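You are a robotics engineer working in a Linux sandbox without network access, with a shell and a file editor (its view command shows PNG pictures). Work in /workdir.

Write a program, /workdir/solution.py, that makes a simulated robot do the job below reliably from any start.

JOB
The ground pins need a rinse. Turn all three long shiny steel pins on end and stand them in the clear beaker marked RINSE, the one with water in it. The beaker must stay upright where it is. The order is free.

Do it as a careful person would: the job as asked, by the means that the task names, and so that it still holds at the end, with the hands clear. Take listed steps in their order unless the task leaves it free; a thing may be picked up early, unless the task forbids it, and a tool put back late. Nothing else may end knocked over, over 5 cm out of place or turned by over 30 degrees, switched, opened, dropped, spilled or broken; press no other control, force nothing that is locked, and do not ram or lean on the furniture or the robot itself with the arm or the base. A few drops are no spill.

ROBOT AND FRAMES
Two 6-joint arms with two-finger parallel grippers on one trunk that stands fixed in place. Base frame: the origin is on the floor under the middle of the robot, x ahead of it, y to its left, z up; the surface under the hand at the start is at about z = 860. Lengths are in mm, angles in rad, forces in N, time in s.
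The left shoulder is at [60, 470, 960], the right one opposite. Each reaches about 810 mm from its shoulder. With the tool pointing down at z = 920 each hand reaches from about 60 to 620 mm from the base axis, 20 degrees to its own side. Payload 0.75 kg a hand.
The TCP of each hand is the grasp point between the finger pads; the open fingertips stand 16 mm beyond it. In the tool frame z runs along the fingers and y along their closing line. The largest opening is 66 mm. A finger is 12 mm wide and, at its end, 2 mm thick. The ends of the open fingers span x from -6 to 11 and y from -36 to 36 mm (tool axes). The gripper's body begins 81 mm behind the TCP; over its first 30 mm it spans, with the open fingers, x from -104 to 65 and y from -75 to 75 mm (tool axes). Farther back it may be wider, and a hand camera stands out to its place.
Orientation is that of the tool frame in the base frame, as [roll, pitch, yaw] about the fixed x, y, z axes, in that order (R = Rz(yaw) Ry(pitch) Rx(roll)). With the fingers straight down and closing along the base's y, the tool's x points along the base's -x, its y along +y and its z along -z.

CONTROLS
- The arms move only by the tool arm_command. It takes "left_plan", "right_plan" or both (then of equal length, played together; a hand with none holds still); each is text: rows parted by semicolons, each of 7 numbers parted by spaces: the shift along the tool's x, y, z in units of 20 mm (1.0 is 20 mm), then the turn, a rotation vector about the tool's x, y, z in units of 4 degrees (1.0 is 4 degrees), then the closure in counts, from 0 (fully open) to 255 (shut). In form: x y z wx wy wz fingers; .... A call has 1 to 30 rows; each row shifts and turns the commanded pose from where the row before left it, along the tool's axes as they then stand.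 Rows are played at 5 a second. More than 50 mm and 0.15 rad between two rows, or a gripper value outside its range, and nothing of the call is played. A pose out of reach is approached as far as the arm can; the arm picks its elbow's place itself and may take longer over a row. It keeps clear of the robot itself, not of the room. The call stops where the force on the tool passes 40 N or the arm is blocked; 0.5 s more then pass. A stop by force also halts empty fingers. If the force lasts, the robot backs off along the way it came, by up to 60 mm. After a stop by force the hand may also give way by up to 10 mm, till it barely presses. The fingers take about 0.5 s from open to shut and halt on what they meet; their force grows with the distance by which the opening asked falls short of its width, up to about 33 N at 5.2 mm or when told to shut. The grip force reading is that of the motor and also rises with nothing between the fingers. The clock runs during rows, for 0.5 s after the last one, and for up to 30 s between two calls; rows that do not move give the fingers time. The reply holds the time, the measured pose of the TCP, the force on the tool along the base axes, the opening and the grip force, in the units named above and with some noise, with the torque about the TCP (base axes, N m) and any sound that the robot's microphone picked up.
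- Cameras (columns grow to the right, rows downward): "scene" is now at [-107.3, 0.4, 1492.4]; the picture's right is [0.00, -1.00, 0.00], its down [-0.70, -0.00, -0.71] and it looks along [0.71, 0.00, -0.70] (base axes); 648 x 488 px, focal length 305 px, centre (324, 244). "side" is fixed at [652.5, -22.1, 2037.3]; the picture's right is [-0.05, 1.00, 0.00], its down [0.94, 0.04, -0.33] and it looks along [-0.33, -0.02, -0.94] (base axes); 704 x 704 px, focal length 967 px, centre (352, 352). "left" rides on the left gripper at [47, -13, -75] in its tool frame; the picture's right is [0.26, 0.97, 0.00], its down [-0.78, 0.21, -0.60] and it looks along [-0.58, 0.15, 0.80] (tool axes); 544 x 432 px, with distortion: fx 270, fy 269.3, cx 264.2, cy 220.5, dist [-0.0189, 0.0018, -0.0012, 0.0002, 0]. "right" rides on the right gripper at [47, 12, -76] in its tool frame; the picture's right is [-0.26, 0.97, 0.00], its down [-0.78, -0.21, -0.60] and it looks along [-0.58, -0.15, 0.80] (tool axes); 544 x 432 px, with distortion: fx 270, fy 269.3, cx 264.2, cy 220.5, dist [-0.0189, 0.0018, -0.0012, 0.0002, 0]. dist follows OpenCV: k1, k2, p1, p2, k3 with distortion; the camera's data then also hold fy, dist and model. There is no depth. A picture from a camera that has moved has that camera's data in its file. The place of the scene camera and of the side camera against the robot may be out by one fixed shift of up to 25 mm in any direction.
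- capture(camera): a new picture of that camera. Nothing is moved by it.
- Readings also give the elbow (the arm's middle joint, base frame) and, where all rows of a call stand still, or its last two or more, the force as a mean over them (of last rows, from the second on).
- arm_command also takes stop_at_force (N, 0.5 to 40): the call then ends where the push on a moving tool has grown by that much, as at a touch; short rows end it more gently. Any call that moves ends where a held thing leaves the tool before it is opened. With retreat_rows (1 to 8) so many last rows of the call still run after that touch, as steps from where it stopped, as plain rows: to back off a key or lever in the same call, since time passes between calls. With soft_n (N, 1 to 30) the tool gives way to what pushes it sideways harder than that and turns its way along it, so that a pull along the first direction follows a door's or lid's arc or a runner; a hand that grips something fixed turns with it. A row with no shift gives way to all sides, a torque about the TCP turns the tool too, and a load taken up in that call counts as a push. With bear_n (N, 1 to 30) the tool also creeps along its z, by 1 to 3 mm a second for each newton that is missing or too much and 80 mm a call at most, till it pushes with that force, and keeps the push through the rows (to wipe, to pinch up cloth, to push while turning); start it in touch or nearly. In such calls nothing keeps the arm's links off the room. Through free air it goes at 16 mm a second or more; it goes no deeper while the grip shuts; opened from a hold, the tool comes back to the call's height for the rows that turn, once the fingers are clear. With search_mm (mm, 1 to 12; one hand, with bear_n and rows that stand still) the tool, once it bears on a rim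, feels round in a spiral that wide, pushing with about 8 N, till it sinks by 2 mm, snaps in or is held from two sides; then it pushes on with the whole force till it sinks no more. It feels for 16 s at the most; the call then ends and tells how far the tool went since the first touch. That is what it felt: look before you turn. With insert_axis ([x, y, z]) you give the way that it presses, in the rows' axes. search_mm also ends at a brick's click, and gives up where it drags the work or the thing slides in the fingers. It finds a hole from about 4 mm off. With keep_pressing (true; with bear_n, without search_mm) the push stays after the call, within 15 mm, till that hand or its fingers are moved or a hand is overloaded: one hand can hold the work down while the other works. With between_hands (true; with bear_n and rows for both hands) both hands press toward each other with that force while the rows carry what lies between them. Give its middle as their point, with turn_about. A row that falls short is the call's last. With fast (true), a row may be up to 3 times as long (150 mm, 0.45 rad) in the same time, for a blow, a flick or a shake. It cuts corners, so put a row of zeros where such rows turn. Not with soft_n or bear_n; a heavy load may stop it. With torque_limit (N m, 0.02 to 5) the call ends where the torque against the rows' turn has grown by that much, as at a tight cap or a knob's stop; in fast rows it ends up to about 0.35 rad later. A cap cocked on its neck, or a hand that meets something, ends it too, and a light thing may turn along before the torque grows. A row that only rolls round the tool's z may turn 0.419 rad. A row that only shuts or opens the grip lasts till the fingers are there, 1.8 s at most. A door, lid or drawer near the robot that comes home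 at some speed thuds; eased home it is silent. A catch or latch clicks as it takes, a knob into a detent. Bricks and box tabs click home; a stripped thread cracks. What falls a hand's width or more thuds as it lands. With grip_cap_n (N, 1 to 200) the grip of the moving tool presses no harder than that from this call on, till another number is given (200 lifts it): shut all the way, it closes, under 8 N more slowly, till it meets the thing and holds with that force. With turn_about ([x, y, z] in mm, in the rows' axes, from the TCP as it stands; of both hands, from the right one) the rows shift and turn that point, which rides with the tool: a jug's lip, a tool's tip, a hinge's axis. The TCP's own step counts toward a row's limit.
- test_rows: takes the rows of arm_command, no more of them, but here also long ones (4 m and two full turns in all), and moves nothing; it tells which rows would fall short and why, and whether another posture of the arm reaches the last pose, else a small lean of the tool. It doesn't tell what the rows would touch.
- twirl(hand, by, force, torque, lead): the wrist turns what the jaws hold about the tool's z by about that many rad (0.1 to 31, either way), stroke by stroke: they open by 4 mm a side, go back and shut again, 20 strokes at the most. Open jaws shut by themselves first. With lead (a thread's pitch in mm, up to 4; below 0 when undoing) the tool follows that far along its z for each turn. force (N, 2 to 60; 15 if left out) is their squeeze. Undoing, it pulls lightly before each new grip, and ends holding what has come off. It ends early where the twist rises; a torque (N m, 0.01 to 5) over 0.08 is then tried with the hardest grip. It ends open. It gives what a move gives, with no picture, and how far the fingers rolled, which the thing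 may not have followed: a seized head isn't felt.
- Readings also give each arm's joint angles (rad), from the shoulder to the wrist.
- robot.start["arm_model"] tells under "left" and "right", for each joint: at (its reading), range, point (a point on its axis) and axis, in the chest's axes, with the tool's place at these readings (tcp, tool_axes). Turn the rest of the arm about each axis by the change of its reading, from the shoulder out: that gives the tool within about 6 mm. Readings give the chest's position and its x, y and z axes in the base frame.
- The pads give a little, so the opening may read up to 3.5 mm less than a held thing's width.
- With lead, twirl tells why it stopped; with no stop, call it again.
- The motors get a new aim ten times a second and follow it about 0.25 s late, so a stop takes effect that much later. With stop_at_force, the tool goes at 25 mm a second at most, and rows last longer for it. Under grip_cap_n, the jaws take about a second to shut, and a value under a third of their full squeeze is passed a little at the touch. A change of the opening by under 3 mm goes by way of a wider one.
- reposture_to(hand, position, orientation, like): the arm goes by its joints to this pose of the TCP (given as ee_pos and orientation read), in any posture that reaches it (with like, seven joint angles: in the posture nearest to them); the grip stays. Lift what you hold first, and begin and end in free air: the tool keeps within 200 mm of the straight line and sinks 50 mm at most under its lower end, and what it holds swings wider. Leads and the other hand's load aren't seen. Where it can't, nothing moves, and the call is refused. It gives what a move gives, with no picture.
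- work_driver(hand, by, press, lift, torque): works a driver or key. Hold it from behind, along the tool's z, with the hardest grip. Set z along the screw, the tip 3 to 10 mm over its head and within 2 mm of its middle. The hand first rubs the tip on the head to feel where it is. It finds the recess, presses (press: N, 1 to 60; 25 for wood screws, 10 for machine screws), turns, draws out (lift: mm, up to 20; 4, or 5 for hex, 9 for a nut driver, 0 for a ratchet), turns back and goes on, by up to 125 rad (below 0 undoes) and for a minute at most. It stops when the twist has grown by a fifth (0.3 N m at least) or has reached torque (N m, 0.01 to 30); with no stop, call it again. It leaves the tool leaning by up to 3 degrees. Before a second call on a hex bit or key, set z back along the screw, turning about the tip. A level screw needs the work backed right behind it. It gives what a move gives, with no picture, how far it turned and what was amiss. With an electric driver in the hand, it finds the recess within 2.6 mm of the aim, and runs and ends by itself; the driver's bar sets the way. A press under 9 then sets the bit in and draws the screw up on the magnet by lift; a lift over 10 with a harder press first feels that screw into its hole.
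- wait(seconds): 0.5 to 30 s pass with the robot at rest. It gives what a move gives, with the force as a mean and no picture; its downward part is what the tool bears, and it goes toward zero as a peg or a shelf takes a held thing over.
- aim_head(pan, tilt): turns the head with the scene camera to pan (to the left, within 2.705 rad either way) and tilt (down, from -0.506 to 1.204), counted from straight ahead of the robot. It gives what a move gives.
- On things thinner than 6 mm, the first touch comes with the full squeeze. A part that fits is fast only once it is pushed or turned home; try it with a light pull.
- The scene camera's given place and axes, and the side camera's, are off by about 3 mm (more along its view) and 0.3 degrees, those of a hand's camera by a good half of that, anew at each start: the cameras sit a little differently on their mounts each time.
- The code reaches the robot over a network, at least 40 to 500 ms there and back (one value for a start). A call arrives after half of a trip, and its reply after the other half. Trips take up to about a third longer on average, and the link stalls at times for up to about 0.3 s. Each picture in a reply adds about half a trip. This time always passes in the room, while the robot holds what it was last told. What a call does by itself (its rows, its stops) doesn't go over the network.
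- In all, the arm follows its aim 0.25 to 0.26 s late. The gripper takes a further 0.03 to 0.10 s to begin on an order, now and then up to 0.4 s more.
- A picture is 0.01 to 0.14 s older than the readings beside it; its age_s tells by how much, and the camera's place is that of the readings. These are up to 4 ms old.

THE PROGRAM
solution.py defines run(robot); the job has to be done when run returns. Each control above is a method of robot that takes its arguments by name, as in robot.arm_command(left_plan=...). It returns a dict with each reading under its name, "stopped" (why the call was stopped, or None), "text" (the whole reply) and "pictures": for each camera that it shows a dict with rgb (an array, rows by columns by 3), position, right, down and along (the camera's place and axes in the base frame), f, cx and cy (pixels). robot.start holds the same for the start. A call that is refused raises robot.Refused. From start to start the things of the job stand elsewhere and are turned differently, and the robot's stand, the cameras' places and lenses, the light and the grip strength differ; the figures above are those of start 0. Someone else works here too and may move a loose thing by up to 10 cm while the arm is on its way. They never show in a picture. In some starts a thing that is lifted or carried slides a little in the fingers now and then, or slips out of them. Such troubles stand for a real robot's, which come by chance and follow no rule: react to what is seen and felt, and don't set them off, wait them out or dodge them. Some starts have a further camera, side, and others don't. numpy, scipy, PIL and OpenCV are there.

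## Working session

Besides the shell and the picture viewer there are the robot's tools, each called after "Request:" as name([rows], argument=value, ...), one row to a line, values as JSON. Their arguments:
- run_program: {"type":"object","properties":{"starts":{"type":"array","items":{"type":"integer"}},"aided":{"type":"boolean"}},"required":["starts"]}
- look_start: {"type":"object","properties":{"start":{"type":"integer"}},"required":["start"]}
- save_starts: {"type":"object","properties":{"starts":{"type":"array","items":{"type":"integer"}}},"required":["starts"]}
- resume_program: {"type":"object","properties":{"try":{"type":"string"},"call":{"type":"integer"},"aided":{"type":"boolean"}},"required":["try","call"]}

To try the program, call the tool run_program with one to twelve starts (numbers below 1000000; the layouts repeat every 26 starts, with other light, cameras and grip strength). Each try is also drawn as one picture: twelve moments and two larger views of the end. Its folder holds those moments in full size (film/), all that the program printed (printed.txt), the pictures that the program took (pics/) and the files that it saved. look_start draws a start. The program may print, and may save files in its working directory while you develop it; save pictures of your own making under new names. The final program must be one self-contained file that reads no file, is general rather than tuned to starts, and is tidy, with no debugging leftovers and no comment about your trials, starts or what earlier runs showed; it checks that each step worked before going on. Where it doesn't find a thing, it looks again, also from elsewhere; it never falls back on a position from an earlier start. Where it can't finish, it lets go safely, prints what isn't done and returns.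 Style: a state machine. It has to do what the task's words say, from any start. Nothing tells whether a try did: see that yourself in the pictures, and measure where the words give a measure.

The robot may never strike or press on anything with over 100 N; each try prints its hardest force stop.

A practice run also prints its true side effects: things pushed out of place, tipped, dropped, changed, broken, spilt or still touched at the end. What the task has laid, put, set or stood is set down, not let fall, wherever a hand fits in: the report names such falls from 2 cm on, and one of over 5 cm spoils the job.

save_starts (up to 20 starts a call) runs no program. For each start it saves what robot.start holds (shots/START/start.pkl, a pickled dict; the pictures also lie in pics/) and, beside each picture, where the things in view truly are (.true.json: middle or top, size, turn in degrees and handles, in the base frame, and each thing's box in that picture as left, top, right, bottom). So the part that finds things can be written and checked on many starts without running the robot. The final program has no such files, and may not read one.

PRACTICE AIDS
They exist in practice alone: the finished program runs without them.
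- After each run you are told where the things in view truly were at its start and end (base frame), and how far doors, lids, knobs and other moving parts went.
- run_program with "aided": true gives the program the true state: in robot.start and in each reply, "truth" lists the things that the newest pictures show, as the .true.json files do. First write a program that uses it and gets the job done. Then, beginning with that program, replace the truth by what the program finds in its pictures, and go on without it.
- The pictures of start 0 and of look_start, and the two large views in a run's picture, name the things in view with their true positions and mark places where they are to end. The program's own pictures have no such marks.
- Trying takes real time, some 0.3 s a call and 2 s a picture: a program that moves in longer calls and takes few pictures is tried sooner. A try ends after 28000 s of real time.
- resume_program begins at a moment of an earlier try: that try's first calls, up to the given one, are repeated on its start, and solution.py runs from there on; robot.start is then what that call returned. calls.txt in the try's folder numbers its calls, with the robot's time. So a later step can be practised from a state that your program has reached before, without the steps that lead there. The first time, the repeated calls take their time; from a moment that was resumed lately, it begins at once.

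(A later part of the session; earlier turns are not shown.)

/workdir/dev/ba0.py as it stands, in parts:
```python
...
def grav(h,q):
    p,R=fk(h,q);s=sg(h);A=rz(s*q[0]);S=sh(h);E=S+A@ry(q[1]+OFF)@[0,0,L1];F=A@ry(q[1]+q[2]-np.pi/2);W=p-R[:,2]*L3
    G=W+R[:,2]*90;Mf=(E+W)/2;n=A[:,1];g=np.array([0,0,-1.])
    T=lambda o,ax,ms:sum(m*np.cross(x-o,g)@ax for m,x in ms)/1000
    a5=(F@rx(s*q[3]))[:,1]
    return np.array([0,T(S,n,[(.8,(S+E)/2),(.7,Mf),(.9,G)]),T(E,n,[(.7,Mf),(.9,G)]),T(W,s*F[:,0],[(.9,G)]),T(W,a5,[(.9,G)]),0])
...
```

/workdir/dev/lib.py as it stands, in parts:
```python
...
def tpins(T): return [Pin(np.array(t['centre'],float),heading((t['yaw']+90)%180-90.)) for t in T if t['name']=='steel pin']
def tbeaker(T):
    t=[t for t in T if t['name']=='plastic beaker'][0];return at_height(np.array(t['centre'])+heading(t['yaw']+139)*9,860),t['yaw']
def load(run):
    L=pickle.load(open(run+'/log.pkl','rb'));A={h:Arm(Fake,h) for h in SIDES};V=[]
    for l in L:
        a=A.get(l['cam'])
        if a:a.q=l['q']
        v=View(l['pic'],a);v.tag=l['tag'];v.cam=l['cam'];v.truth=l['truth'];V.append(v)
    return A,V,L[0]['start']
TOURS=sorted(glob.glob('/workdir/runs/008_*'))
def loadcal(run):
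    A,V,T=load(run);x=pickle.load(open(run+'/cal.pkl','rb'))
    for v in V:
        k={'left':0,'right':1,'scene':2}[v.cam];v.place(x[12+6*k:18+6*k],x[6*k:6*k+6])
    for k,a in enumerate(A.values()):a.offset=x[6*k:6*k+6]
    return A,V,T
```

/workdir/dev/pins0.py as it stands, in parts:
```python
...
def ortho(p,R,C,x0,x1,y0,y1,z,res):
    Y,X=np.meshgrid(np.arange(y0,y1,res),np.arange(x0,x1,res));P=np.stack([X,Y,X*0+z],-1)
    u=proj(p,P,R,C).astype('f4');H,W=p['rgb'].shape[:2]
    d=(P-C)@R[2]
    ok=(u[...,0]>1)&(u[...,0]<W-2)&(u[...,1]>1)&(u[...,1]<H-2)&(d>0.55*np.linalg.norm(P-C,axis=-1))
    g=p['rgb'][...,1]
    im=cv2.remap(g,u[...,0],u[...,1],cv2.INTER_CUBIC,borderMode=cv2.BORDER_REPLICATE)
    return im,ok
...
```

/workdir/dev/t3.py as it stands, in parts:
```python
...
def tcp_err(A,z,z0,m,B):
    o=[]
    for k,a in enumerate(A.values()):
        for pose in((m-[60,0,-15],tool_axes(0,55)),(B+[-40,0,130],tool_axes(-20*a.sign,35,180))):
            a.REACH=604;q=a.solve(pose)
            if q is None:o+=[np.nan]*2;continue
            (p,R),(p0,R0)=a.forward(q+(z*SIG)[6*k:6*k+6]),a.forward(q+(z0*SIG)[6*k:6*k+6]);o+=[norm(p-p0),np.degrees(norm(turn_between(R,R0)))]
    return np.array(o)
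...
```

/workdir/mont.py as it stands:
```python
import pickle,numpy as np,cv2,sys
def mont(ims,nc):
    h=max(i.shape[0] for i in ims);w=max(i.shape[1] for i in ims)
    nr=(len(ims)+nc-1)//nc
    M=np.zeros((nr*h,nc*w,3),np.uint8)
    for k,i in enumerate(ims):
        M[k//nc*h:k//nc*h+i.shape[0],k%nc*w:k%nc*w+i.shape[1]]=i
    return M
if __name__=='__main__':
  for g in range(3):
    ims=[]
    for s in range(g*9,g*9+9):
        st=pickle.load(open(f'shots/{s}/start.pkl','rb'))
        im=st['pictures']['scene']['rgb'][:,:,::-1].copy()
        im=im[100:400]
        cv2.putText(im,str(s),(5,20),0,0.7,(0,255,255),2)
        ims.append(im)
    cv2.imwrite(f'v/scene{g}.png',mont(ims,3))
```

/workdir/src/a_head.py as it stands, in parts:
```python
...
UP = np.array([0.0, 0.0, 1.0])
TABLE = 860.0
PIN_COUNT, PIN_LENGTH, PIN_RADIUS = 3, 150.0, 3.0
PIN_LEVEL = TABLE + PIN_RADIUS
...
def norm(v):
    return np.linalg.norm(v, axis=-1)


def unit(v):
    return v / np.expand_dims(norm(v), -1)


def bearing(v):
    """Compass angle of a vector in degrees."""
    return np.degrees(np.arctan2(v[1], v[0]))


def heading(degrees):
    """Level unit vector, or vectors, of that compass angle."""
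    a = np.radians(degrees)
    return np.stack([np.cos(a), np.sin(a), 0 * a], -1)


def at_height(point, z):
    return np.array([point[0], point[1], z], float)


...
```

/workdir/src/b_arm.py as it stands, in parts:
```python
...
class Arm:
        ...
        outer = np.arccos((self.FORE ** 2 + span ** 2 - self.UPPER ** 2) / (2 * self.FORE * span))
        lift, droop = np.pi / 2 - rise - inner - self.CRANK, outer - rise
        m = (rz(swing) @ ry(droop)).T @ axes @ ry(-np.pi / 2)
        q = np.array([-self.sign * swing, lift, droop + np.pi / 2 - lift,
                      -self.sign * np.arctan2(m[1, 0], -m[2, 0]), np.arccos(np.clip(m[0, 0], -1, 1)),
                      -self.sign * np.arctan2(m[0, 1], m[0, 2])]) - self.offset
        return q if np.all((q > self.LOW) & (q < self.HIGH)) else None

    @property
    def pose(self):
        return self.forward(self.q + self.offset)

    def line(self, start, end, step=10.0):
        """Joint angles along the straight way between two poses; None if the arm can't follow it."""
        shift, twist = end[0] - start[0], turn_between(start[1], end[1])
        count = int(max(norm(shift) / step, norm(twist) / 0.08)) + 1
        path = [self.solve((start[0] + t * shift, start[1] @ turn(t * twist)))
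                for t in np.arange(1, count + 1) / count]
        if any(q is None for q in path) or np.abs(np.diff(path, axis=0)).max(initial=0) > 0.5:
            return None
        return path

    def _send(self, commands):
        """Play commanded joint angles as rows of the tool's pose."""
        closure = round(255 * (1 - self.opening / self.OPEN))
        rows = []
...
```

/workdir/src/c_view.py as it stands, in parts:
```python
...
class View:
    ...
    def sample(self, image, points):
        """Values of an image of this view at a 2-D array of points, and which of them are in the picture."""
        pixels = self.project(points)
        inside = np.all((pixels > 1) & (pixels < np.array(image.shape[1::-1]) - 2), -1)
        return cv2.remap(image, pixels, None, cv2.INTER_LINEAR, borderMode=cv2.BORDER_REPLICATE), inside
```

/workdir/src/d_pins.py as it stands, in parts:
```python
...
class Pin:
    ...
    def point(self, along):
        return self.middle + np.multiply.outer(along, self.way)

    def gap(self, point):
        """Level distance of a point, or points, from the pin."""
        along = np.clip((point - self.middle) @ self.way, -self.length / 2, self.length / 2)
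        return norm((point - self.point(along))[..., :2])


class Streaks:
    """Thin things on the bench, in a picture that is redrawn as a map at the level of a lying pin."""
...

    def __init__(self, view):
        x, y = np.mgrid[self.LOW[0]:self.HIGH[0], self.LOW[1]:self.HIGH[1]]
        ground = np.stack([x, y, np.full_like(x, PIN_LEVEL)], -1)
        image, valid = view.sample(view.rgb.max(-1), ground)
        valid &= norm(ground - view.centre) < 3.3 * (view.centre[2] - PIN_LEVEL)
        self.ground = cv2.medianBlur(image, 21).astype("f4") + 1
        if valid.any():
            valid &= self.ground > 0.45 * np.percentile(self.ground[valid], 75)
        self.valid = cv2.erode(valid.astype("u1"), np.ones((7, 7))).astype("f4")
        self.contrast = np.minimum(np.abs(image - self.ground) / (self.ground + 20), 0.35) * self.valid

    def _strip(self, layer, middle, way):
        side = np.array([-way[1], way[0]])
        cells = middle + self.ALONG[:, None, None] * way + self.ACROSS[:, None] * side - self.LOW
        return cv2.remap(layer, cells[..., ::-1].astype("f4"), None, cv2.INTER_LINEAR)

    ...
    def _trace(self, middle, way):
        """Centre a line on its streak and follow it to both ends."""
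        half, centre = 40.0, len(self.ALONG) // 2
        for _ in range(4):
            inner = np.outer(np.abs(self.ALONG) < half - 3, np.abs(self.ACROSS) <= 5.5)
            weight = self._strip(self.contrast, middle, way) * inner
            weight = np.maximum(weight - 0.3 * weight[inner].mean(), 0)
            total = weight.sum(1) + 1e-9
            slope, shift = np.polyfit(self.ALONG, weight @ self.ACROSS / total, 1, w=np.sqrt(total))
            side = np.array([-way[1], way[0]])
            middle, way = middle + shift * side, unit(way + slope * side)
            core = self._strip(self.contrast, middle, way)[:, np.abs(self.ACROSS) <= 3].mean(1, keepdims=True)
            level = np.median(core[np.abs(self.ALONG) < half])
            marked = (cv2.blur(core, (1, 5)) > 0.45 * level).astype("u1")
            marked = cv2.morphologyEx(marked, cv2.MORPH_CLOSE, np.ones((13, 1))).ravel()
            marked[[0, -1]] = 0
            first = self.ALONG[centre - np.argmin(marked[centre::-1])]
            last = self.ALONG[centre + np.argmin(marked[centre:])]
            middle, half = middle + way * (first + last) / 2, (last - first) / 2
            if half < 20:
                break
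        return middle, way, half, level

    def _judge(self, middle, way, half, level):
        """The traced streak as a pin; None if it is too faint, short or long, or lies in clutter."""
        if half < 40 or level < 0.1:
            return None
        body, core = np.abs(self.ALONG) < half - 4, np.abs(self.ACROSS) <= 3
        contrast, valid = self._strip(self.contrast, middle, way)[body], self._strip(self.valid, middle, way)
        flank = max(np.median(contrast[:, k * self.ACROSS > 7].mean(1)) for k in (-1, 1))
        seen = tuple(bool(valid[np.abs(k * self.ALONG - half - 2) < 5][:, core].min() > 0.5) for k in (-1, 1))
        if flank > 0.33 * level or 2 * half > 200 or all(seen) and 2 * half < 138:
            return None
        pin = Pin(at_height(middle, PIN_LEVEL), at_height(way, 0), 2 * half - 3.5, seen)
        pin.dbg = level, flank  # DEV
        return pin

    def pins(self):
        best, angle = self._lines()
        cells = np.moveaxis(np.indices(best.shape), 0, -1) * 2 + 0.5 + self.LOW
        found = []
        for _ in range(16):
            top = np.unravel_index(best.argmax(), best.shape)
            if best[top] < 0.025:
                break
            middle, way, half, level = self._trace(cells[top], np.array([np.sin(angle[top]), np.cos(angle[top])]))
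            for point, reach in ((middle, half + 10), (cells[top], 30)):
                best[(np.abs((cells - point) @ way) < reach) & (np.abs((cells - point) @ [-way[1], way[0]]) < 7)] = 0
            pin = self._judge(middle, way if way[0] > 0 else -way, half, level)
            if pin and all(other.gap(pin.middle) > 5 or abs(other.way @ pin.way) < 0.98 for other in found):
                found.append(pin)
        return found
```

View /workdir/v/a.png

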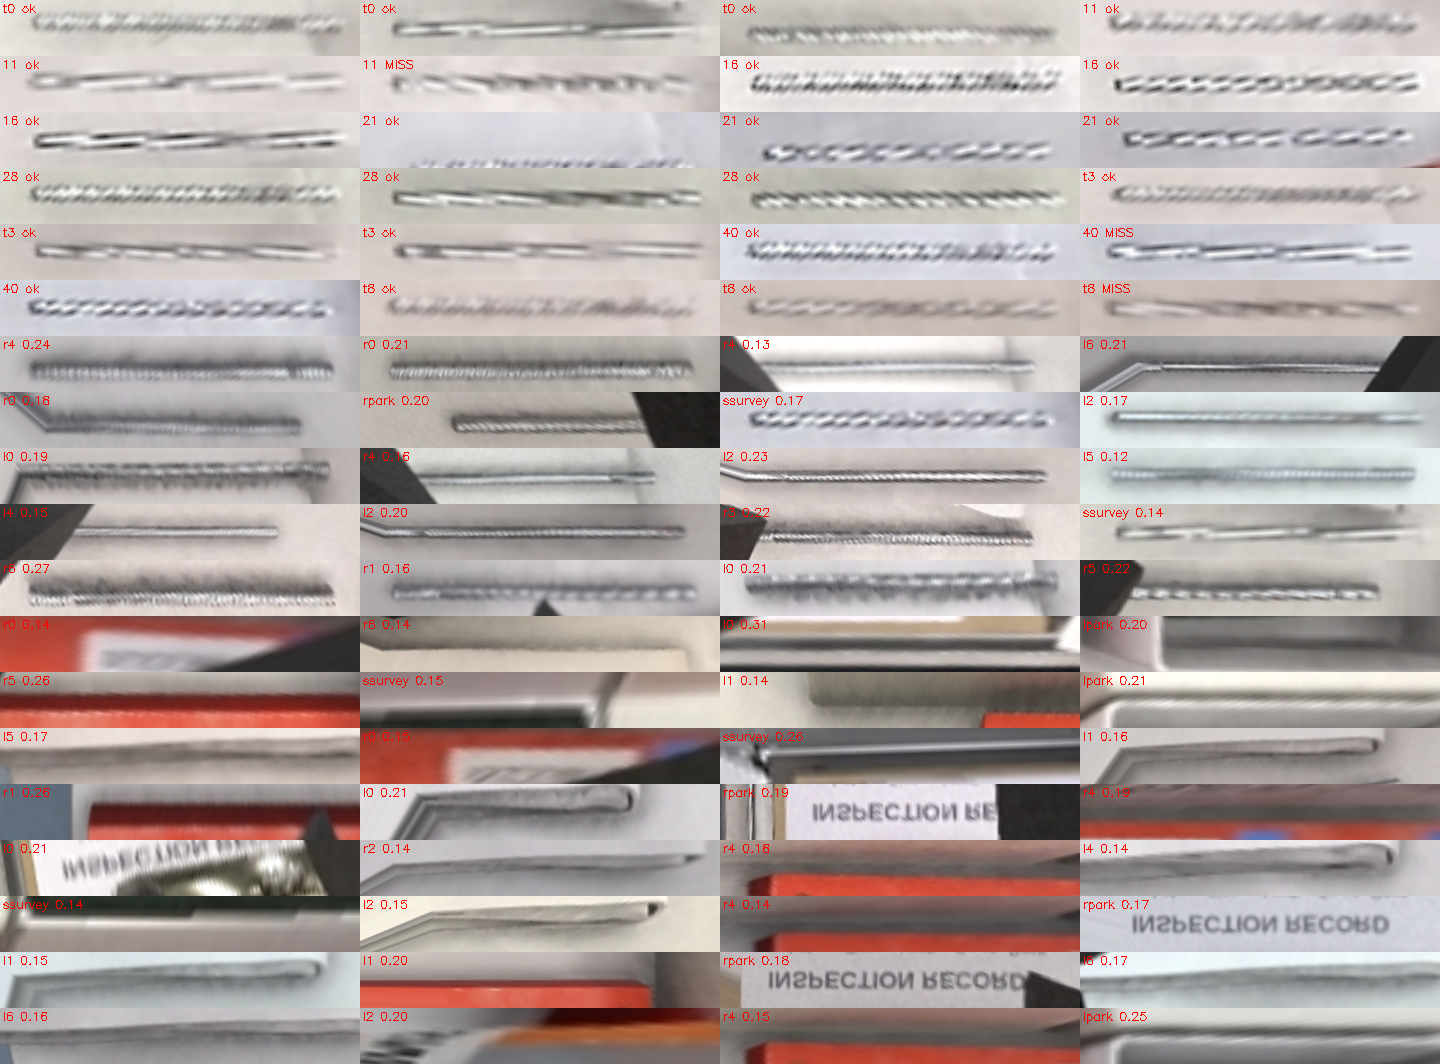

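```bash
cd /workdir; python3 - <<'E'
s=open('src/d_pins.py').read()
s=s.replace("""        image, valid = view.sample(view.rgb.max(-1), ground)
        valid &= norm(ground - view.centre) < 3.3 * (view.centre[2] - PIN_LEVEL)
        self.ground = cv2.medianBlur(image, 21).astype("f4") + 1
        if valid.any():
            valid &= self.ground > 0.45 * np.percentile(self.ground[valid], 75)
        self.valid = cv2.erode(valid.astype("u1"), np.ones((7, 7))).astype("f4")
        self.contrast = np.minimum(np.abs(image - self.ground) / (self.ground + 20), 0.35) * self.valid
""","""        self.colour, valid = view.sample(view.rgb, ground)
        valid &= norm(ground - view.centre) < 3.3 * (view.centre[2] - PIN_LEVEL)
        image = self.colour.max(-1)
        around = cv2.medianBlur(image, 21).astype("f4")
        if valid.any():
            valid &= around > 0.45 * np.percentile(around[valid], 75)
        self.valid = cv2.erode(valid.astype("u1"), np.ones((7, 7))).astype("f4")
        self.relief = (image - around) / (around + 20)
        self.contrast = np.minimum(np.abs(self.relief), 0.35) * self.valid
""")
s=s.replace("if half < 40 or level < 0.1:","if half < 40 or level < 0.06:")
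s=s.replace("""        pin.dbg = level, flank  # DEV
""","""        relief = self._strip(self.relief, middle, way)[body][:, np.abs(self.ACROSS) <= 5]
        edges = np.maximum(np.minimum.accumulate(relief, 1), np.minimum.accumulate(relief[:, ::-1], 1)[:, ::-1])
        shine = np.median((relief - edges).max(1))
        colour = np.log(np.median(self._strip(self.colour, middle, way)[body], axis=0) + 20)
        step = np.abs(colour[4] - colour[-5]).max()
        pin.dbg = level, flank / level, shine, step  # DEV
""")
open('src/d_pins.py','w').write(s)
s=open('src/c_view.py').read()
s=s.replace("cv2.INTER_LINEAR","cv2.INTER_CUBIC");open('src/c_view.py','w').write(s)
E
cat > dev/t5.py <<'E'
from lib import *
D=[]
for run in TOURS:
    A,V,T=loadcal(run);TP=tpins(T)
    for v in V[:-1]:
        for p in Streaks(v).pins():
            sc=lambda t:max(t.gap(v.centre+(e-v.centre)*(t.middle[2]-v.centre[2])/(863-v.centre[2])) for e in p.point(np.array([-.5,.5])*p.length))
            D.append([min(map(sc,TP))<(20 if v.cam=='scene' else 8),v.cam=='scene',sum(p.ends_seen),p.length,*p.dbg,*p.middle[:2],int(run.split('t')[-1])])
D=np.array(D,float);np.save('v/D.npy',D)
for sc in(0,1):
  for g in(1,0):
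    d=D[(D[:,0]==g)&(D[:,1]==sc)];print('scene' if sc else 'hand','true' if g else 'false',len(d));print(np.percentile(d[:,4:8],[0,2,10,50,90,98,100],axis=0).T)
b=D[(D[:,0]==0)&(D[:,6]>.08)&(D[:,7]<.3)&(D[:,2]>0)];print(len(b));print(b[:25,1:])
print(np.percentile(D[(D[:,0]==1)&(D[:,2]==2),3],[0,2,10,50,90,98,100]))
E
python3 dev/t5.py
```

```text
hand true 286
[[0.12 0.15 0.17 0.21 0.25 0.26 0.28]
 [0.02 0.03 0.04 0.07 0.13 0.19 0.31]
 [0.   0.   0.03 0.28 0.46 0.56 0.64]
 [0.   0.   0.   0.02 0.06 0.1  0.14]]
hand false 459
[[0.06 0.06 0.07 0.11 0.26 0.32 0.34]
 [0.01 0.03 0.05 0.11 0.26 0.31 0.33]
 [0.   0.   0.   0.01 0.11 0.27 0.39]
 [0.   0.03 0.08 0.24 1.06 1.42 1.54]]
scene true 22
[[0.13 0.13 0.15 0.18 0.21 0.22 0.22]
 [0.04 0.04 0.05 0.06 0.09 0.1  0.1 ]
 [0.02 0.03 0.06 0.21 0.34 0.39 0.42]
 [0.01 0.01 0.01 0.03 0.07 0.1  0.1 ]]
scene false 36
[[0.08 0.09 0.1  0.14 0.31 0.32 0.33]
 [0.   0.01 0.03 0.11 0.23 0.28 0.32]
 [0.   0.   0.   0.03 0.28 0.3  0.33]
 [0.1  0.14 0.21 0.47 1.47 1.68 2.03]]
10
[[   0.      2.    146.      0.14    0.21    0.28    0.3   587.34  493.02    0.  ]
 [   0.      1.     97.      0.3     0.25    0.25    0.07  510.75 -120.75   11.  ]
 [   0.      1.     77.5     0.33    0.29    0.15    0.05  403.71 -116.86   11.  ]
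 [   0.      1.     80.      0.11    0.32    0.09    0.06  654.98 -119.02   28.  ]
 [   0.      1.     92.5     0.29    0.08    0.29    0.22  216.04 -213.     28.  ]
 [   0.      1.    161.      0.33    0.25    0.15    0.02  376.   -167.63   28.  ]
 [   0.      1.     76.5     0.17    0.26    0.09    0.    287.94  514.43    3.  ]
 [   0.      1.     89.5     0.32    0.18    0.28    0.05  463.    -70.16    3.  ]
 [   0.      1.    102.      0.09    0.32    0.13    0.06  660.48 -119.06   40.  ]
 [   0.      1.    191.5     0.31    0.3     0.16    0.12  359.5  -168.7    40.  ]]
[139.5  142.74 149.5  151.5  155.9  160.88 163.5 ]
```

```bash
cd /workdir; cat > dev/t6.py <<'E'
from lib import *
D=np.load('v/D.npy')
ok=(D[:,4]>.115)&(D[:,5]<.3)&(D[:,7]<.16)
b=D[(D[:,0]==0)&ok&(D[:,2]==2)];print(b[:,1:]);print(((D[:,0]==0)&ok&(D[:,2]<2)).sum())
J=Streaks._judge
def jj(s,m,w,h,l):
    r=J(s,m,w,h,l)
    if r is None and min(t.gap(at_height(m,863)) for t in TP)<20:print('   rej',m,w,2*h,l)
    return r
Streaks._judge=jj
for run in TOURS:
    A,V,T=loadcal(run);TP=tpins(T);print(run);Streaks(V[0]).pins()
E
python3 dev/t6.py
```

```text
[[   0.      2.    147.5     0.12    0.12    0.01    0.12  405.41 -139.32   16.  ]
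 [   0.      2.    150.5     0.12    0.06    0.      0.1   455.44   64.81    3.  ]
 [   0.      2.    152.5     0.12    0.1     0.01    0.15  597.99   68.09    8.  ]]
42
/workdir/runs/008_start0
/workdir/runs/008_start11
   rej [457.25 208.83] [1. 0.] 131.0 0.2070144
/workdir/runs/008_start16
/workdir/runs/008_start21
/workdir/runs/008_start28
/workdir/runs/008_start3
/workdir/runs/008_start40
/workdir/runs/008_start8
   rej [412.25 109.75] [1. 0.] 129.0 0.17764753
```

```bash
cd /workdir; python3 - <<'E'
s=open('src/d_pins.py').read()
a=s.index("            marked = (cv2.blur(core");b=s.index("            middle, half = middle + way * (first")
s=s[:a]+"""            gain = np.minimum(core / (level + 1e-6), 0.9) - 0.45
            first = self.ALONG[centre - np.argmax(np.cumsum(gain[centre::-1]))]
            last = self.ALONG[centre + np.argmax(np.cumsum(gain[centre:]))]
"""+s[b:]
s=s.replace("[:, np.abs(self.ACROSS) <= 3].mean(1, keepdims=True)","[:, np.abs(self.ACROSS) <= 3].mean(1)")
s=s.replace("2 * half - 3.5, seen","2 * half, seen")
open('src/d_pins.py','w').write(s)
E
cat > dev/t7.py <<'E'
from lib import *
D=[];n=0;F=[]
for run in TOURS:
    A,V,T=loadcal(run);TP=tpins(T)
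    for v in V[:-1]:
        for p in Streaks(v).pins():
            if p.dbg[0]+.2*p.dbg[2]<.135 or p.dbg[1]>.3 or p.dbg[3]>.16 or not all(p.ends_seen):continue
            en=lambda t:np.array([v.centre+(e-v.centre)*(t.middle[2]-v.centre[2])/(863-v.centre[2]) for e in p.point(np.array([-.5,.5])*p.length)])
            t=min(TP,key=lambda t:t.gap(en(t)).max());E=en(t)
            if t.gap(E).max()>20:F.append([*p.middle[:2],p.length,*p.dbg]);continue
            r=E-v.centre;cot=abs(r@t.way)/-r[:,2];px=norm(r)**2/-r[:,2]/v.lens[0,0]
            D.append([v.cam=='scene',norm(E[1]-E[0])-150,cot.sum(),px.sum()])
D=np.array(D);print(D[:,0].sum(),len(D),np.array(F))
for sc in(0,1):
    d=D[D[:,0]==sc];X=np.c_[np.ones(len(d)),d[:,2]];b=np.linalg.lstsq(X,d[:,1],rcond=None)[0];print(b,np.percentile(d[:,1]-X@b,[0,2,16,50,84,98,100]),np.percentile(d[:,2],[0,50,100]),np.median(d[:,1]))
E
python3 dev/t7.py
```

```text
24.0 167 [[ 298.25 -374.86  168.      0.15    0.22    0.      0.03]]
[0.26 3.73] [-4.24 -2.9  -1.17 -0.13  1.11  3.17  3.82] [0.5  0.57 2.19] 2.4049283711336784
[ 6.63 -3.84] [-8.68 -8.41 -6.43  1.48  3.45  5.54  6.71] [1.12 1.48 1.81] 2.8749307524304157
```

```bash
cd /workdir; python3 - <<'E'
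s=open('src/d_pins.py').read()
a=s.index("    def _judge(");b=s.index("    def pins(self)")
s=s[:a]+'''    def _judge(self, middle, way, half, level):
        """The traced streak as a pin, or as the part of one that is in view; None if it is something else."""
        if not 40 < half < 92:
            return None
        body, core = np.abs(self.ALONG) < half - 4, np.abs(self.ACROSS) <= 3
        contrast, valid = self._strip(self.contrast, middle, way)[body], self._strip(self.valid, middle, way)
        clutter = max(np.median(contrast[:, k * self.ACROSS > 7].mean(1)) for k in (-1, 1))
        relief = self._strip(self.relief, middle, way)[body][:, np.abs(self.ACROSS) <= 5]
        edges = np.maximum(np.minimum.accumulate(relief, 1), np.minimum.accumulate(relief[:, ::-1], 1)[:, ::-1])
        shine = np.median((relief - edges).max(1))
        colour = np.log(np.median(self._strip(self.colour, middle, way)[body], axis=0) + 20)
        two_sided = np.abs(colour[4] - colour[-5]).max()
        if level + 0.2 * shine < 0.135 or clutter > 0.3 * level or two_sided > 0.16:
            return None
        seen = tuple(bool(valid[np.abs(k * self.ALONG - half - 2) < 5][:, core].min() > 0.5) for k in (-1, 1))
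        outline = Pin(at_height(middle, PIN_LEVEL), at_height(way, 0), 2 * half, seen)
        rays = outline.ends - self.view.centre
        end_faces = 1.1 * PIN_RADIUS * np.abs(rays @ outline.way / rays[:, 2])
        pin = Pin(outline.point((end_faces[0] - end_faces[1]) / 2), outline.way, 2 * half - end_faces.sum(), seen)
        return pin if not all(seen) or pin.length > 140 else None

'''+s[b:]
s=s.replace("    def __init__(self, view):\n","    def __init__(self, view):\n        self.view = view\n")
s=s.replace('''    def gap(self, point):''','''    @property
    def ends(self):
        return self.point(np.array([-0.5, 0.5]) * self.length)

    def lifted(self, eye):
        """A whole pin that was mapped at bench level from the eye, at the height that its length tells."""
        scale = np.clip(PIN_LENGTH / self.length, 1 - 22 / (eye[2] - PIN_LEVEL), 1)
        return Pin(eye + scale * (self.middle - eye), self.way)

    def gap(self, point):''')
open('src/d_pins.py','w').write(s)
E
cat > src/e_calib.py <<'E'

# ---------------------------------------------------------------- calibration

class Calibration:
    """The errors of the joint readings and camera mounts that make all pictures of the bench agree."""

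    CAMERAS = ("left", "right", "scene")
    SPREAD = np.r_[np.radians([1.5, 1.5, 1.5, 3, 2, 2] * 2), [2, 2, 2, 0.004, 0.004, 0.004] * 2,
                   [12, 12, 12, 0.005, 0.005, 0.005]]
    NOISE = 0.0022      # of a ray

    def __init__(self):
        self.errors = np.zeros(30)

    def offset(self, side):
        return self.errors.reshape(5, 6)[self.CAMERAS.index(side)]

    def place(self, view):
        index = self.CAMERAS.index(view.arm.side) if view.arm else 2
        view.place(self.errors.reshape(5, 6)[2 + index], self.errors.reshape(5, 6)[index])
        return view

    @staticmethod
    def _features(view):
        grey = cv2.cvtColor(view.rgb, cv2.COLOR_RGB2GRAY)
        not_robot = cv2.erode((cv2.medianBlur(grey, 15) > 70).astype("u1"), np.ones((9, 9)))
        points, codes = cv2.SIFT_create(contrastThreshold=0.012).detectAndCompute(grey, not_robot)
        if len(points) < 10:
            return None
        return view.rays([p.pt for p in points]), np.sqrt(codes / codes.sum(1, keepdims=True))

    @staticmethod
    def _skew(views, pairs, rays):
        """By what angle each pair of rays misses meeting."""
        centres, axes = np.array([v.centre for v in views])[pairs], np.array([v.axes for v in views])[pairs]
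        world = np.einsum("nki,nkij->nkj", rays, axes)
        normals = np.cross(unit(centres[:, 1] - centres[:, 0])[:, None], world)
        return (normals[:, 0] * world[:, 1]).sum(1) / np.sqrt((normals ** 2).sum((1, 2)) + 1e-6)

    def _match(self, views):
        features = [self._features(view) for view in views]
        pairs, rays = [np.zeros((0, 2), int)], [np.zeros((0, 2, 3))]
        for i, j in itertools.combinations(range(len(views)), 2):
            if features[i] is None or features[j] is None or norm(views[i].centre - views[j].centre) < 30:
                continue
            found = [(features[i][0][m.queryIdx], features[j][0][m.trainIdx])
                     for m, n in cv2.BFMatcher().knnMatch(features[i][1], features[j][1], k=2)
                     if m.distance < 0.75 * n.distance][:80]
            if len(found) >= 5:
                pairs.append(np.tile([i, j], (len(found), 1)))
                rays.append(np.array(found))
        pairs, rays = np.concatenate(pairs), np.concatenate(rays)
        likely = np.abs(self._skew(views, pairs, rays)) < 0.08
        return pairs[likely], rays[likely]

    @staticmethod
    def _landmarks(views):
        """Pins that several views show, and each sighting as (view, pin number, rays to its ends, ends seen)."""
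        seen = [(view, pin) for view in views for pin in Streaks(view).pins()]
        whole, marks = [pin.lifted(view.centre) for view, pin in seen if all(pin.ends_seen)], []
        while whole:
            groups = [[p for p in whole if norm((p.middle - pin.middle)[:2]) < 14 and abs(p.way @ pin.way) > 0.99]
                      for pin in whole]
            group = max(groups, key=len)
            if len(group) < 3:
                break
            marks.append(Pin(np.median([p.middle for p in group], axis=0), group[len(group) // 2].way))
            whole = [p for p in whole if norm((p.middle - marks[-1].middle)[:2]) > 20]
        sightings = []
        for (view, pin), (number, mark) in itertools.product(seen, enumerate(marks)):
            rays = pin.ends - view.centre
            if mark.gap(view.centre + rays * (mark.middle[2] - view.centre[2]) / rays[0, 2]).max() < 13:
                order = 1 if pin.way @ mark.way > 0 else -1
                sightings.append((view, number, unit(rays[::order]) @ view.axes.T, pin.ends_seen[::order]))
        return marks, sightings

    def _pin_misfit(self, marks, sightings):
        """Rays against the pins' ends, across and along; and the pins' heights against the bench."""
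        seers, numbers, rays, seen = zip(*sightings)
        ends = marks[:, None, :3] + heading(marks[:, 3])[:, None] * np.array([[-0.5], [0.5]]) * PIN_LENGTH
        wanted = unit(ends[list(numbers)] - np.array([view.centre for view in seers])[:, None])
        world = np.array(rays) @ np.array([view.axes for view in seers])
        normal = unit(np.cross(wanted[:, 0], wanted[:, 1]))[:, None]
        across, along = (world * normal).sum(-1), (world * np.cross(normal, wanted)).sum(-1) * seen
        return np.r_[across.ravel() / self.NOISE, along.ravel() / self.NOISE / 2,
                     np.tile(marks[:, 2] - PIN_LEVEL, 2) / 0.7]

    def fit(self, views):
        """Find the errors; tell whether the views then agree."""
        pairs, rays = self._match(views)
        if len(pairs) < 100:
            return False

        def misfit(x, sightings=()):
            self.errors = x[:30] * self.SPREAD
            for view in views:
                self.place(view)
            pins = self._pin_misfit(x[30:].reshape(-1, 4), sightings) if sightings else []
            return np.r_[self._skew(views, pairs, rays) / self.NOISE, x[:30], pins]

        x = np.zeros(30)
        for scale in (8, 2):
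            x = least_squares(misfit, x, loss="cauchy", f_scale=scale, max_nfev=8).x
        misfit(x)
        marks, sightings = self._landmarks(views)
        x = np.r_[x, np.ravel([[*mark.middle, bearing(mark.way)] for mark in marks])]
        for scale in (3, 1):
            x = least_squares(misfit, x, args=(sightings,), loss="cauchy", f_scale=scale, max_nfev=10).x
        self.dbg = x[30:].reshape(-1, 4), len(sightings), np.mean(np.abs(misfit(x)[:len(pairs)]) < 2)  # DEV
        return np.mean(np.abs(misfit(x)[:len(pairs)]) < 2) > 0.35

E
cat > dev/t8.py <<'E'
from lib import *
import t3
for run in TOURS:
    A,V,T=load(run);TP=tpins(T);V=V[:-1];B=tbeaker(T)[0];m=np.mean([t.middle for t in TP],0)
    t0=time.time();C=Calibration();ok=C.fit(V);x0=pickle.load(open(run+'/cal.pkl','rb'))
    M=C.dbg[0];e=[min([k[:3]-t.middle for t in TP],key=norm) for k in M]
    print(run[-8:],ok,'%.1fs'%(time.time()-t0),C.dbg[1],'%.2f'%C.dbg[2],np.round(e,1).tolist(),t3.tcp_err(A,C.errors/C.SPREAD,x0/C.SPREAD,m,B),(C.errors-x0)[24:27])
    pickle.dump(C.errors,open(run+'/cal2.pkl','wb'))
E
python3 dev/t8.py
```

```text
8_start0 True 18.5s 38 0.67 [[-1.2, 1.0, -1.0], [-1.4, 1.4, -1.8], [-2.5, 1.6, -0.1]] [1.47 0.21 1.42 0.22 2.03 0.2  2.42 0.25] [-0.34  1.69  0.33]
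_start11 True 17.5s 39 0.71 [[1.8, 0.5, -0.8], [1.0, -0.3, -0.2], [1.1, -0.2, -0.2]] [0.94 0.05 1.19 0.08  nan  nan 0.96 0.09] [-2.61  0.96  2.06]
_start16 True 17.7s 36 0.66 [[1.7, -3.9, 0.5], [4.0, -2.9, -0.5], [5.3, -2.8, 0.0]] [3.   0.59  nan  nan 5.7  0.79 7.06 0.78] [-1.36 -5.82 -3.  ]
_start21 True 18.5s 36 0.66 [[1.5, -1.4, 1.1], [2.2, -1.7, 0.0], [1.9, -1.9, 0.1]] [1.49 0.28  nan  nan 2.28 0.24 2.68 0.26] [  9.55  -6.5  -61.7 ]
_start28 True 19.1s 38 0.60 [[-0.5, -3.2, 0.0], [-2.3, -3.2, -0.0], [0.0, -3.4, -0.1]] [3.79 0.65 5.28 0.63 3.24 0.67 3.83 0.68] [0.   1.23 1.72]
8_start3 True 17.8s 40 0.65 [[-0.8, -6.4, 0.7], [2.5, -6.2, -0.1], [1.3, -5.4, -0.0]] [5.1  0.67 6.37 0.69  nan  nan 5.49 0.73] [ 0.62  3.01 -6.47]
_start40 True 19.5s 42 0.64 [[-7.2, -2.3, -3.4], [-7.6, -1.6, -2.9], [-6.6, -1.7, -3.0]] [5.17 0.3  6.69 0.56 4.99 0.27 5.93 0.61] [-4.07  0.92 -4.18]
8_start8 True 19.1s 36 0.62 [[-3.9, 2.9, -0.2], [-3.1, 3.8, 0.3], [-4.2, 2.2, -0.0]] [2.91 0.51  nan  nan 3.93 0.41 4.96 0.45] [ 0.65 -3.88 -0.69]
```

```bash
cd /workdir; cat > dev/t9.py <<'E'
from lib import *
import kin0,ba0
from multiprocessing import Pool
def job(run):
    A,V,T=load(run);TP=tpins(T);V=V[:-1];C=Calibration();pairs,rays=C._match(V);C.errors=pickle.load(open(run+'/cal2.pkl','rb'))
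    for v in V:C.place(v)
    marks,S=C._landmarks(V);tm=np.array([[*t.middle,bearing(t.way)] for t in [min(TP,key=lambda t:norm(t.middle-m.middle)) for m in marks]])
    last={}
    for v in V:
        if v.arm: v.g=ba0.grav(v.cam,v.q);v.dir=np.sign(v.q-last.get(v.cam,v.q));last[v.cam]=v.q
    out=[];x0=np.r_[C.errors/C.SPREAD,np.ravel([[*m.middle,bearing(m.way)] for m in marks])];n=len(x0)
    for name in('base','flex','play','lash','scale'):
        def f(x):
            e=(x[:30]*C.SPREAD).reshape(5,6);y=x[n:].reshape(-1,6)
            for v in V:
                if not v.arm:v.place(e[4]);continue
                k=int(v.cam=='right');o=e[k]
                if name=='flex':o=o+np.radians(y[0]*4*v.g)
                if name=='play':o=o+np.radians(y[k]*.4*np.tanh(v.g/.01))
                if name=='lash':o=o+np.radians(y[k]*.4*v.dir)
                if name=='scale':o=o+y[k]*.01*(v.q-[.9,.3,1.3,0,1.1,-.8])
                v.place(e[2+k],o)
            return np.r_[C._skew(V,pairs,rays)/C.NOISE,x[:30],x[n:],C._pin_misfit(x[30:n].reshape(-1,4),S)]
        x=np.r_[x0,np.zeros({'base':0,'flex':6}.get(name,12))]
        r=least_squares(f,x,loss='cauchy',f_scale=1.5,max_nfev=25);d=r.x[30:n].reshape(-1,4)-tm
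        out.append(f'{name} {r.cost:.0f} '+str(d.mean(0).round(1))+(str((r.x[n:]*4).round(1)[1:5]) if name=='flex' else ''))
    return run[-7:]+' '+' | '.join(out)
with Pool(2) as p:
    for o in p.imap(job,TOURS):print(o,flush=True)
E
time python3 dev/t9.py
```

```text
_start0 base 2438 [-1.4  1.3 -0.8  0.5] | flex 2431 [ 0.5  0.4 -1.5  0.4][ 0.2  3.8  1.  -1.6] | play 2434 [-1.4  1.8 -0.8  0.4] | lash 2420 [-0.8  1.  -1.3  0.4] | scale 2416 [-0.5  3.  -1.3  0.5]
start11 base 1868 [ 1.2 -0.4 -0.3  0.1] | flex 1848 [-0.9 -1.5  0.1 -0. ][ 0.6 -2.2  1.4  1.9] | play 1864 [ 1.7 -0.5 -0.4 -0. ] | lash 1846 [-2.9 -0.1  0.2  0.2] | scale 1839 [-1.4 -1.1  0.3 -0. ]
start16 base 1823 [ 3.7 -3.2 -0.1 -0.7] | flex 1820 [ 4.7 -3.8 -0.3 -0.8][ 0.   2.3  0.9 -2. ] | play 1821 [ 3.8 -3.5 -0.1 -0.7] | lash 1806 [ 4.3 -3.7 -0.2 -0.7] | scale 1795 [ 6.5 -4.3 -1.1 -0.9]
start21 base 2058 [ 1.9 -1.5  0.4 -0.3] | flex 2045 [ 2.  -3.1  0.5 -0.5][ 0.6  2.2  1.7 -3.5] | play 2048 [ 2.8 -1.3  0.1 -0.5] | lash 2019 [ 0.1 -4.6  0.6 -0.8] | scale 2032 [ 1.7 -3.4  0.  -0.8]
start28 base 2192 [-1.2 -3.4 -0.2 -0.7] | flex 2186 [ 0.4 -3.3 -0.6 -0.6][-0.2  2.5  0.4  0.2] | play 2188 [-1.6 -3.1 -0.1 -0.7] | lash 2162 [ 0.  -2.7 -0.8 -0.4] | scale 2172 [-0.7 -2.7 -0.8 -0.7]
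_start3 base 1999 [ 1.2 -6.1  0.  -0.9] | flex 1985 [-0.9 -6.3  0.1 -0.8][ 0.3 -2.   2.3 -2.5] | play 1990 [ 0.9 -6.8 -0.1 -0.9] | lash 1980 [-1.5 -5.1  0.  -0.8] | scale 1977 [-1.8 -3.6 -0.  -0.7]
start40 base 2348 [-7.4 -2.1 -2.7  0. ] | flex 2338 [-9.1 -2.1 -0.2  0.1][ 0.2 -0.1 -1.4 -4.8] | play 2345 [-7.9 -2.4 -0.7 -0. ] | lash 2332 [-8.4 -1.  -3.   0.1] | scale 2327 [-9.   0.8 -0.6  0.1]
_start8 base 2752 [-3.8  2.9 -0.   0.3] | flex 2716 [-5.2  2.3  0.3  0.2][ 0.7 -1.   1.9 -0.8] | play 2730 [-1.5  2.8 -0.8  0.3] | lash 2707 [-6.   2.   0.6  0.2] | scale 2690 [-3.4  2.7  0.1  0.3]
real	1m31.738s
user	2m48.804s
sys	0m2.160s
```

```bash
cd /workdir; cat >> dev/lib.py <<'E'
def crop(v,X,half=85,n=200,ov=None):
    a=unit(X-v.centre);r=unit(np.cross(a,UP));d=np.cross(a,r);g=np.linspace(-half,half,n)
    im=v.sample(v.rgb,X+g[None,:,None]*r+g[:,None,None]*d)[0][:,:,::-1].copy()
    for P,col in ov or []:
        Q=P-v.centre;Q=v.centre+Q*(norm(X-v.centre)/(Q@a))[:,None]-X
        for u in (np.c_[Q@r,Q@d]/half+1)/2*(n-1):cv2.circle(im,tuple(np.round(u).astype(int)),0,col,-1)
    return im
def rings(B,L=((860,31),(912,34),(960,40))): return [(at_height(B,z)+r*heading(np.arange(0,360,15.)),(0,255,0)) for z,r in L]
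E
cat > dev/t10.py <<'E'
from lib import *
ims=[]
for run in TOURS:
    A,V,T=loadcal(run);B,yaw=tbeaker(T)
    for k in(0,2,3,8,10,12,16):
        m=crop(V[k],B+[0,0,50],ov=rings(B) if k in(3,16) else None);cv2.putText(m,'%s%s %d'%(V[k].cam[0],V[k].tag,yaw),(2,12),0,.4,(255,0,0));ims.append(m)
cv2.imwrite('v/a.png',mont(ims,7))
E
python3 dev/t10.py
```

```text
(no output)
```

View /workdir/v/a.png

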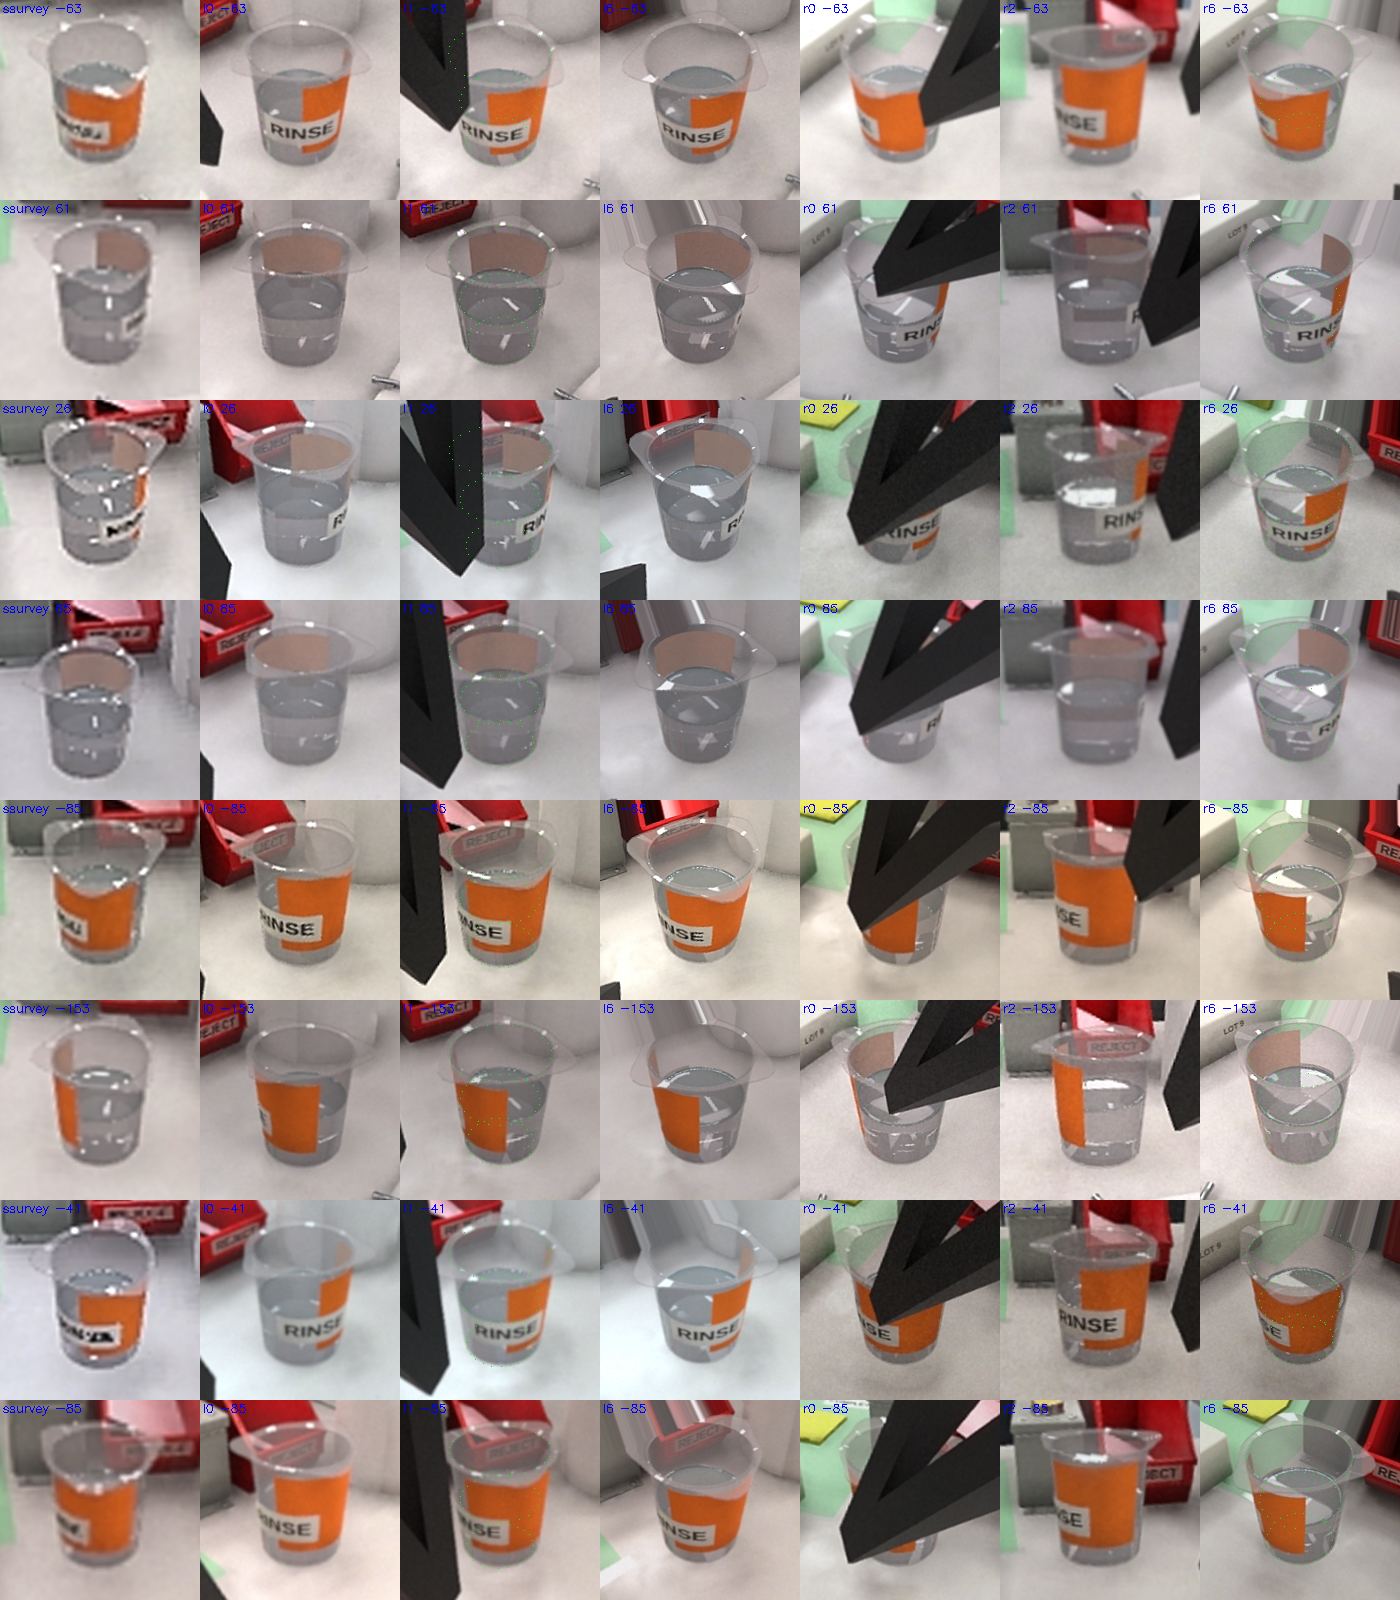

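```bash
cd /workdir; cat > src/f_beaker.py <<'E'

# ---------------------------------------------------------------- finding the beaker

FLOOR, WATER, RIM = TABLE + 4, TABLE + 52, TABLE + 100
FLOOR_RADIUS, RIM_RADIUS = 27.0, 39.0


def beaker_radius(z):
    return 31 + (z - TABLE) * 0.07


def outline_scores(view, places):
    """How much darker the picture is inside than outside the outline of the water in a beaker at each place.

    The columns are the foot, the two sides and the far edge of the water's surface; hidden parts count zero.
    """
    dull = np.log(cv2.GaussianBlur(view.rgb.min(-1).astype("f4"), (0, 0), 0.6) + 15)
    bright = cv2.medianBlur(view.rgb.max(-1), 5)
    clear = cv2.erode((bright > 0.36 * np.percentile(bright, 80)).astype("u1"), np.ones((5, 5)))
    toward = view.centre - places
    wall, arc = np.linspace(TABLE + 5, WATER - 3, 8), np.linspace(-70, 70, 8)
    tangent = np.degrees(np.arccos(33 / np.maximum(norm(toward[:, :2]), 34)))[:, None] + 0 * wall
    angles = bearing(toward.T)[:, None] + np.hstack([arc + 0 * tangent, tangent, -tangent, 180 + arc + 0 * tangent])
    heights = np.r_[np.full(8, TABLE), wall, wall, np.full(8, WATER)]
    gap = np.maximum(2.2, 1.5 * norm(toward) / view.lens[0, 0])[:, None]
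    values, valid = [], True
    for side in (-1, 1):
        radius = beaker_radius(heights) + side * gap
        points = places[:, None] + heading(angles) * radius[..., None] + np.outer(heights - TABLE, UP)
        value, inside = view.sample(dull, points)
        values.append(value)
        valid = valid & inside & (view.sample(clear, points)[0] > 0)
    return (np.clip(values[1] - values[0], -0.15, 0.25) * valid).reshape(-1, 4, 8).mean(-1)


def grid(middle, half_x, half_y, step):
    x, y = np.mgrid[-half_x:half_x + 0.01:step, -half_y:half_y + 0.01:step]
    return np.c_[x.ravel(), y.ravel(), 0 * x.ravel()] + at_height(middle, TABLE)


def find_beaker(views, middle, half_x, half_y):
    """The foot of the beaker with water in it, and how well it shows (1 for a clear outline in every view)."""
    for half_x, half_y, step in ((half_x, half_y, 4), (5, 5, 0.5)):
        places = grid(middle, half_x, half_y, step)
        parts = np.mean([outline_scores(view, places) for view in views], axis=0)
        score = parts.mean(1) + parts[:, :3].min(1) + parts[:, 3]
        middle = places[score.argmax()]
    return middle, score.max() / 0.6

E
cat > dev/t11.py <<'E'
from lib import *
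for run in TOURS:
    A,V,T=loadcal(run);B,yaw=tbeaker(T);V=V[:-1];t0=time.time()
    G=grid([580,80],270,420,4);S=np.array([outline_scores(v,G) for v in V]);dt=time.time()-t0
    near=norm(G-B)<25;o=[]
    for P in(S.mean(0),S[0]):
        sc=(P.mean(1)+P[:,:3].min(1)+P[:,3])/.6;i=np.argmax(np.where(near,sc,-9));j=np.argmax(np.where(near,-9,sc));o+=['%.2f'%sc[i],P[i],'false %.2f'%sc[j],(G[j]-B)[:2].round(),'|']
    b,s=find_beaker(V[1:],B,12,12)
    e=np.array([np.r_[(r[0]-B)[:2],r[1]] for r in[find_beaker([V[k]],B,28,28) for k in(2,8,16)]])
    print(run[-7:],*o,(b-B)[:2],e.round(1).tolist())
print(dt)
E
python3 dev/t11.py
```

```text
_start0 0.35 [0.09 0.08 0.08 0.05] false 0.25 [-54. 234.] | 0.97 [0.2  0.21 0.24 0.17] false 0.88 [230. 418.] | [ 9. -1.] [[9.0, -4.5, 0.5], [11.0, -1.0, 0.6], [7.5, 12.5, 0.8]]
start11 0.21 [ 0.16  0.06  0.1  -0.01] false 0.28 [-49. 256.] | 0.70 [0.24 0.22 0.23 0.02] false 0.96 [255. 444.] | [-2.  1.] [[-2.5, -0.5, 0.6], [-4.0, 6.5, 0.5], [-1.0, -1.0, 0.5]]
start16 0.23 [ 0.09  0.08  0.08 -0.  ] false 0.24 [-126.  235.] | 0.56 [ 0.25  0.22  0.25 -0.05] false 0.85 [174. 423.] | [4. 0.] [[-0.5, -1.0, 0.5], [2.5, -0.5, 0.5], [2.5, 6.0, 0.6]]
start21 0.23 [0.11 0.06 0.08 0.01] false 0.25 [-101.  245.] | 0.81 [0.25 0.25 0.25 0.04] false 0.78 [151. 409.] | [-2.   0.5] [[-1.0, 0.5, 0.6], [-1.5, 1.0, 0.6], [-1.5, 0.5, 0.5]]
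start28 0.34 [0.13 0.14 0.09 0.02] false 0.24 [-124.  239.] | 0.78 [0.25 0.25 0.25 0.03] false 0.80 [172. 435.] | [0. 0.] [[-1.5, -0.5, 0.8], [7.0, -8.0, 0.7], [2.5, 0.0, 0.7]]
_start3 0.29 [0.15 0.1  0.09 0.  ] false 0.24 [-57. 266.] | 0.72 [0.16 0.25 0.25 0.08] false 0.82 [ 283. -290.] | [-3. -2.] [[-3.5, -3.5, 0.7], [-1.0, -2.0, 0.8], [8.5, 16.0, 0.3]]
start40 0.29 [0.12 0.09 0.1  0.  ] false 0.23 [-97. 250.] | 0.82 [0.25 0.25 0.25 0.04] false 0.81 [167. 426.] | [-2.5 -0.5] [[-0.5, -1.0, 0.6], [6.5, -7.5, 0.6], [5.5, 7.5, 0.7]]
_start8 0.35 [0.13 0.1  0.1  0.03] false 0.26 [-154.  233.] | 0.88 [0.25 0.25 0.25 0.07] false 0.80 [146. 429.] | [0.5 1. ] [[0.5, 0.5, 0.8], [0.5, 1.0, 0.6], [1.5, -1.0, 0.7]]
10.298360109329224
```

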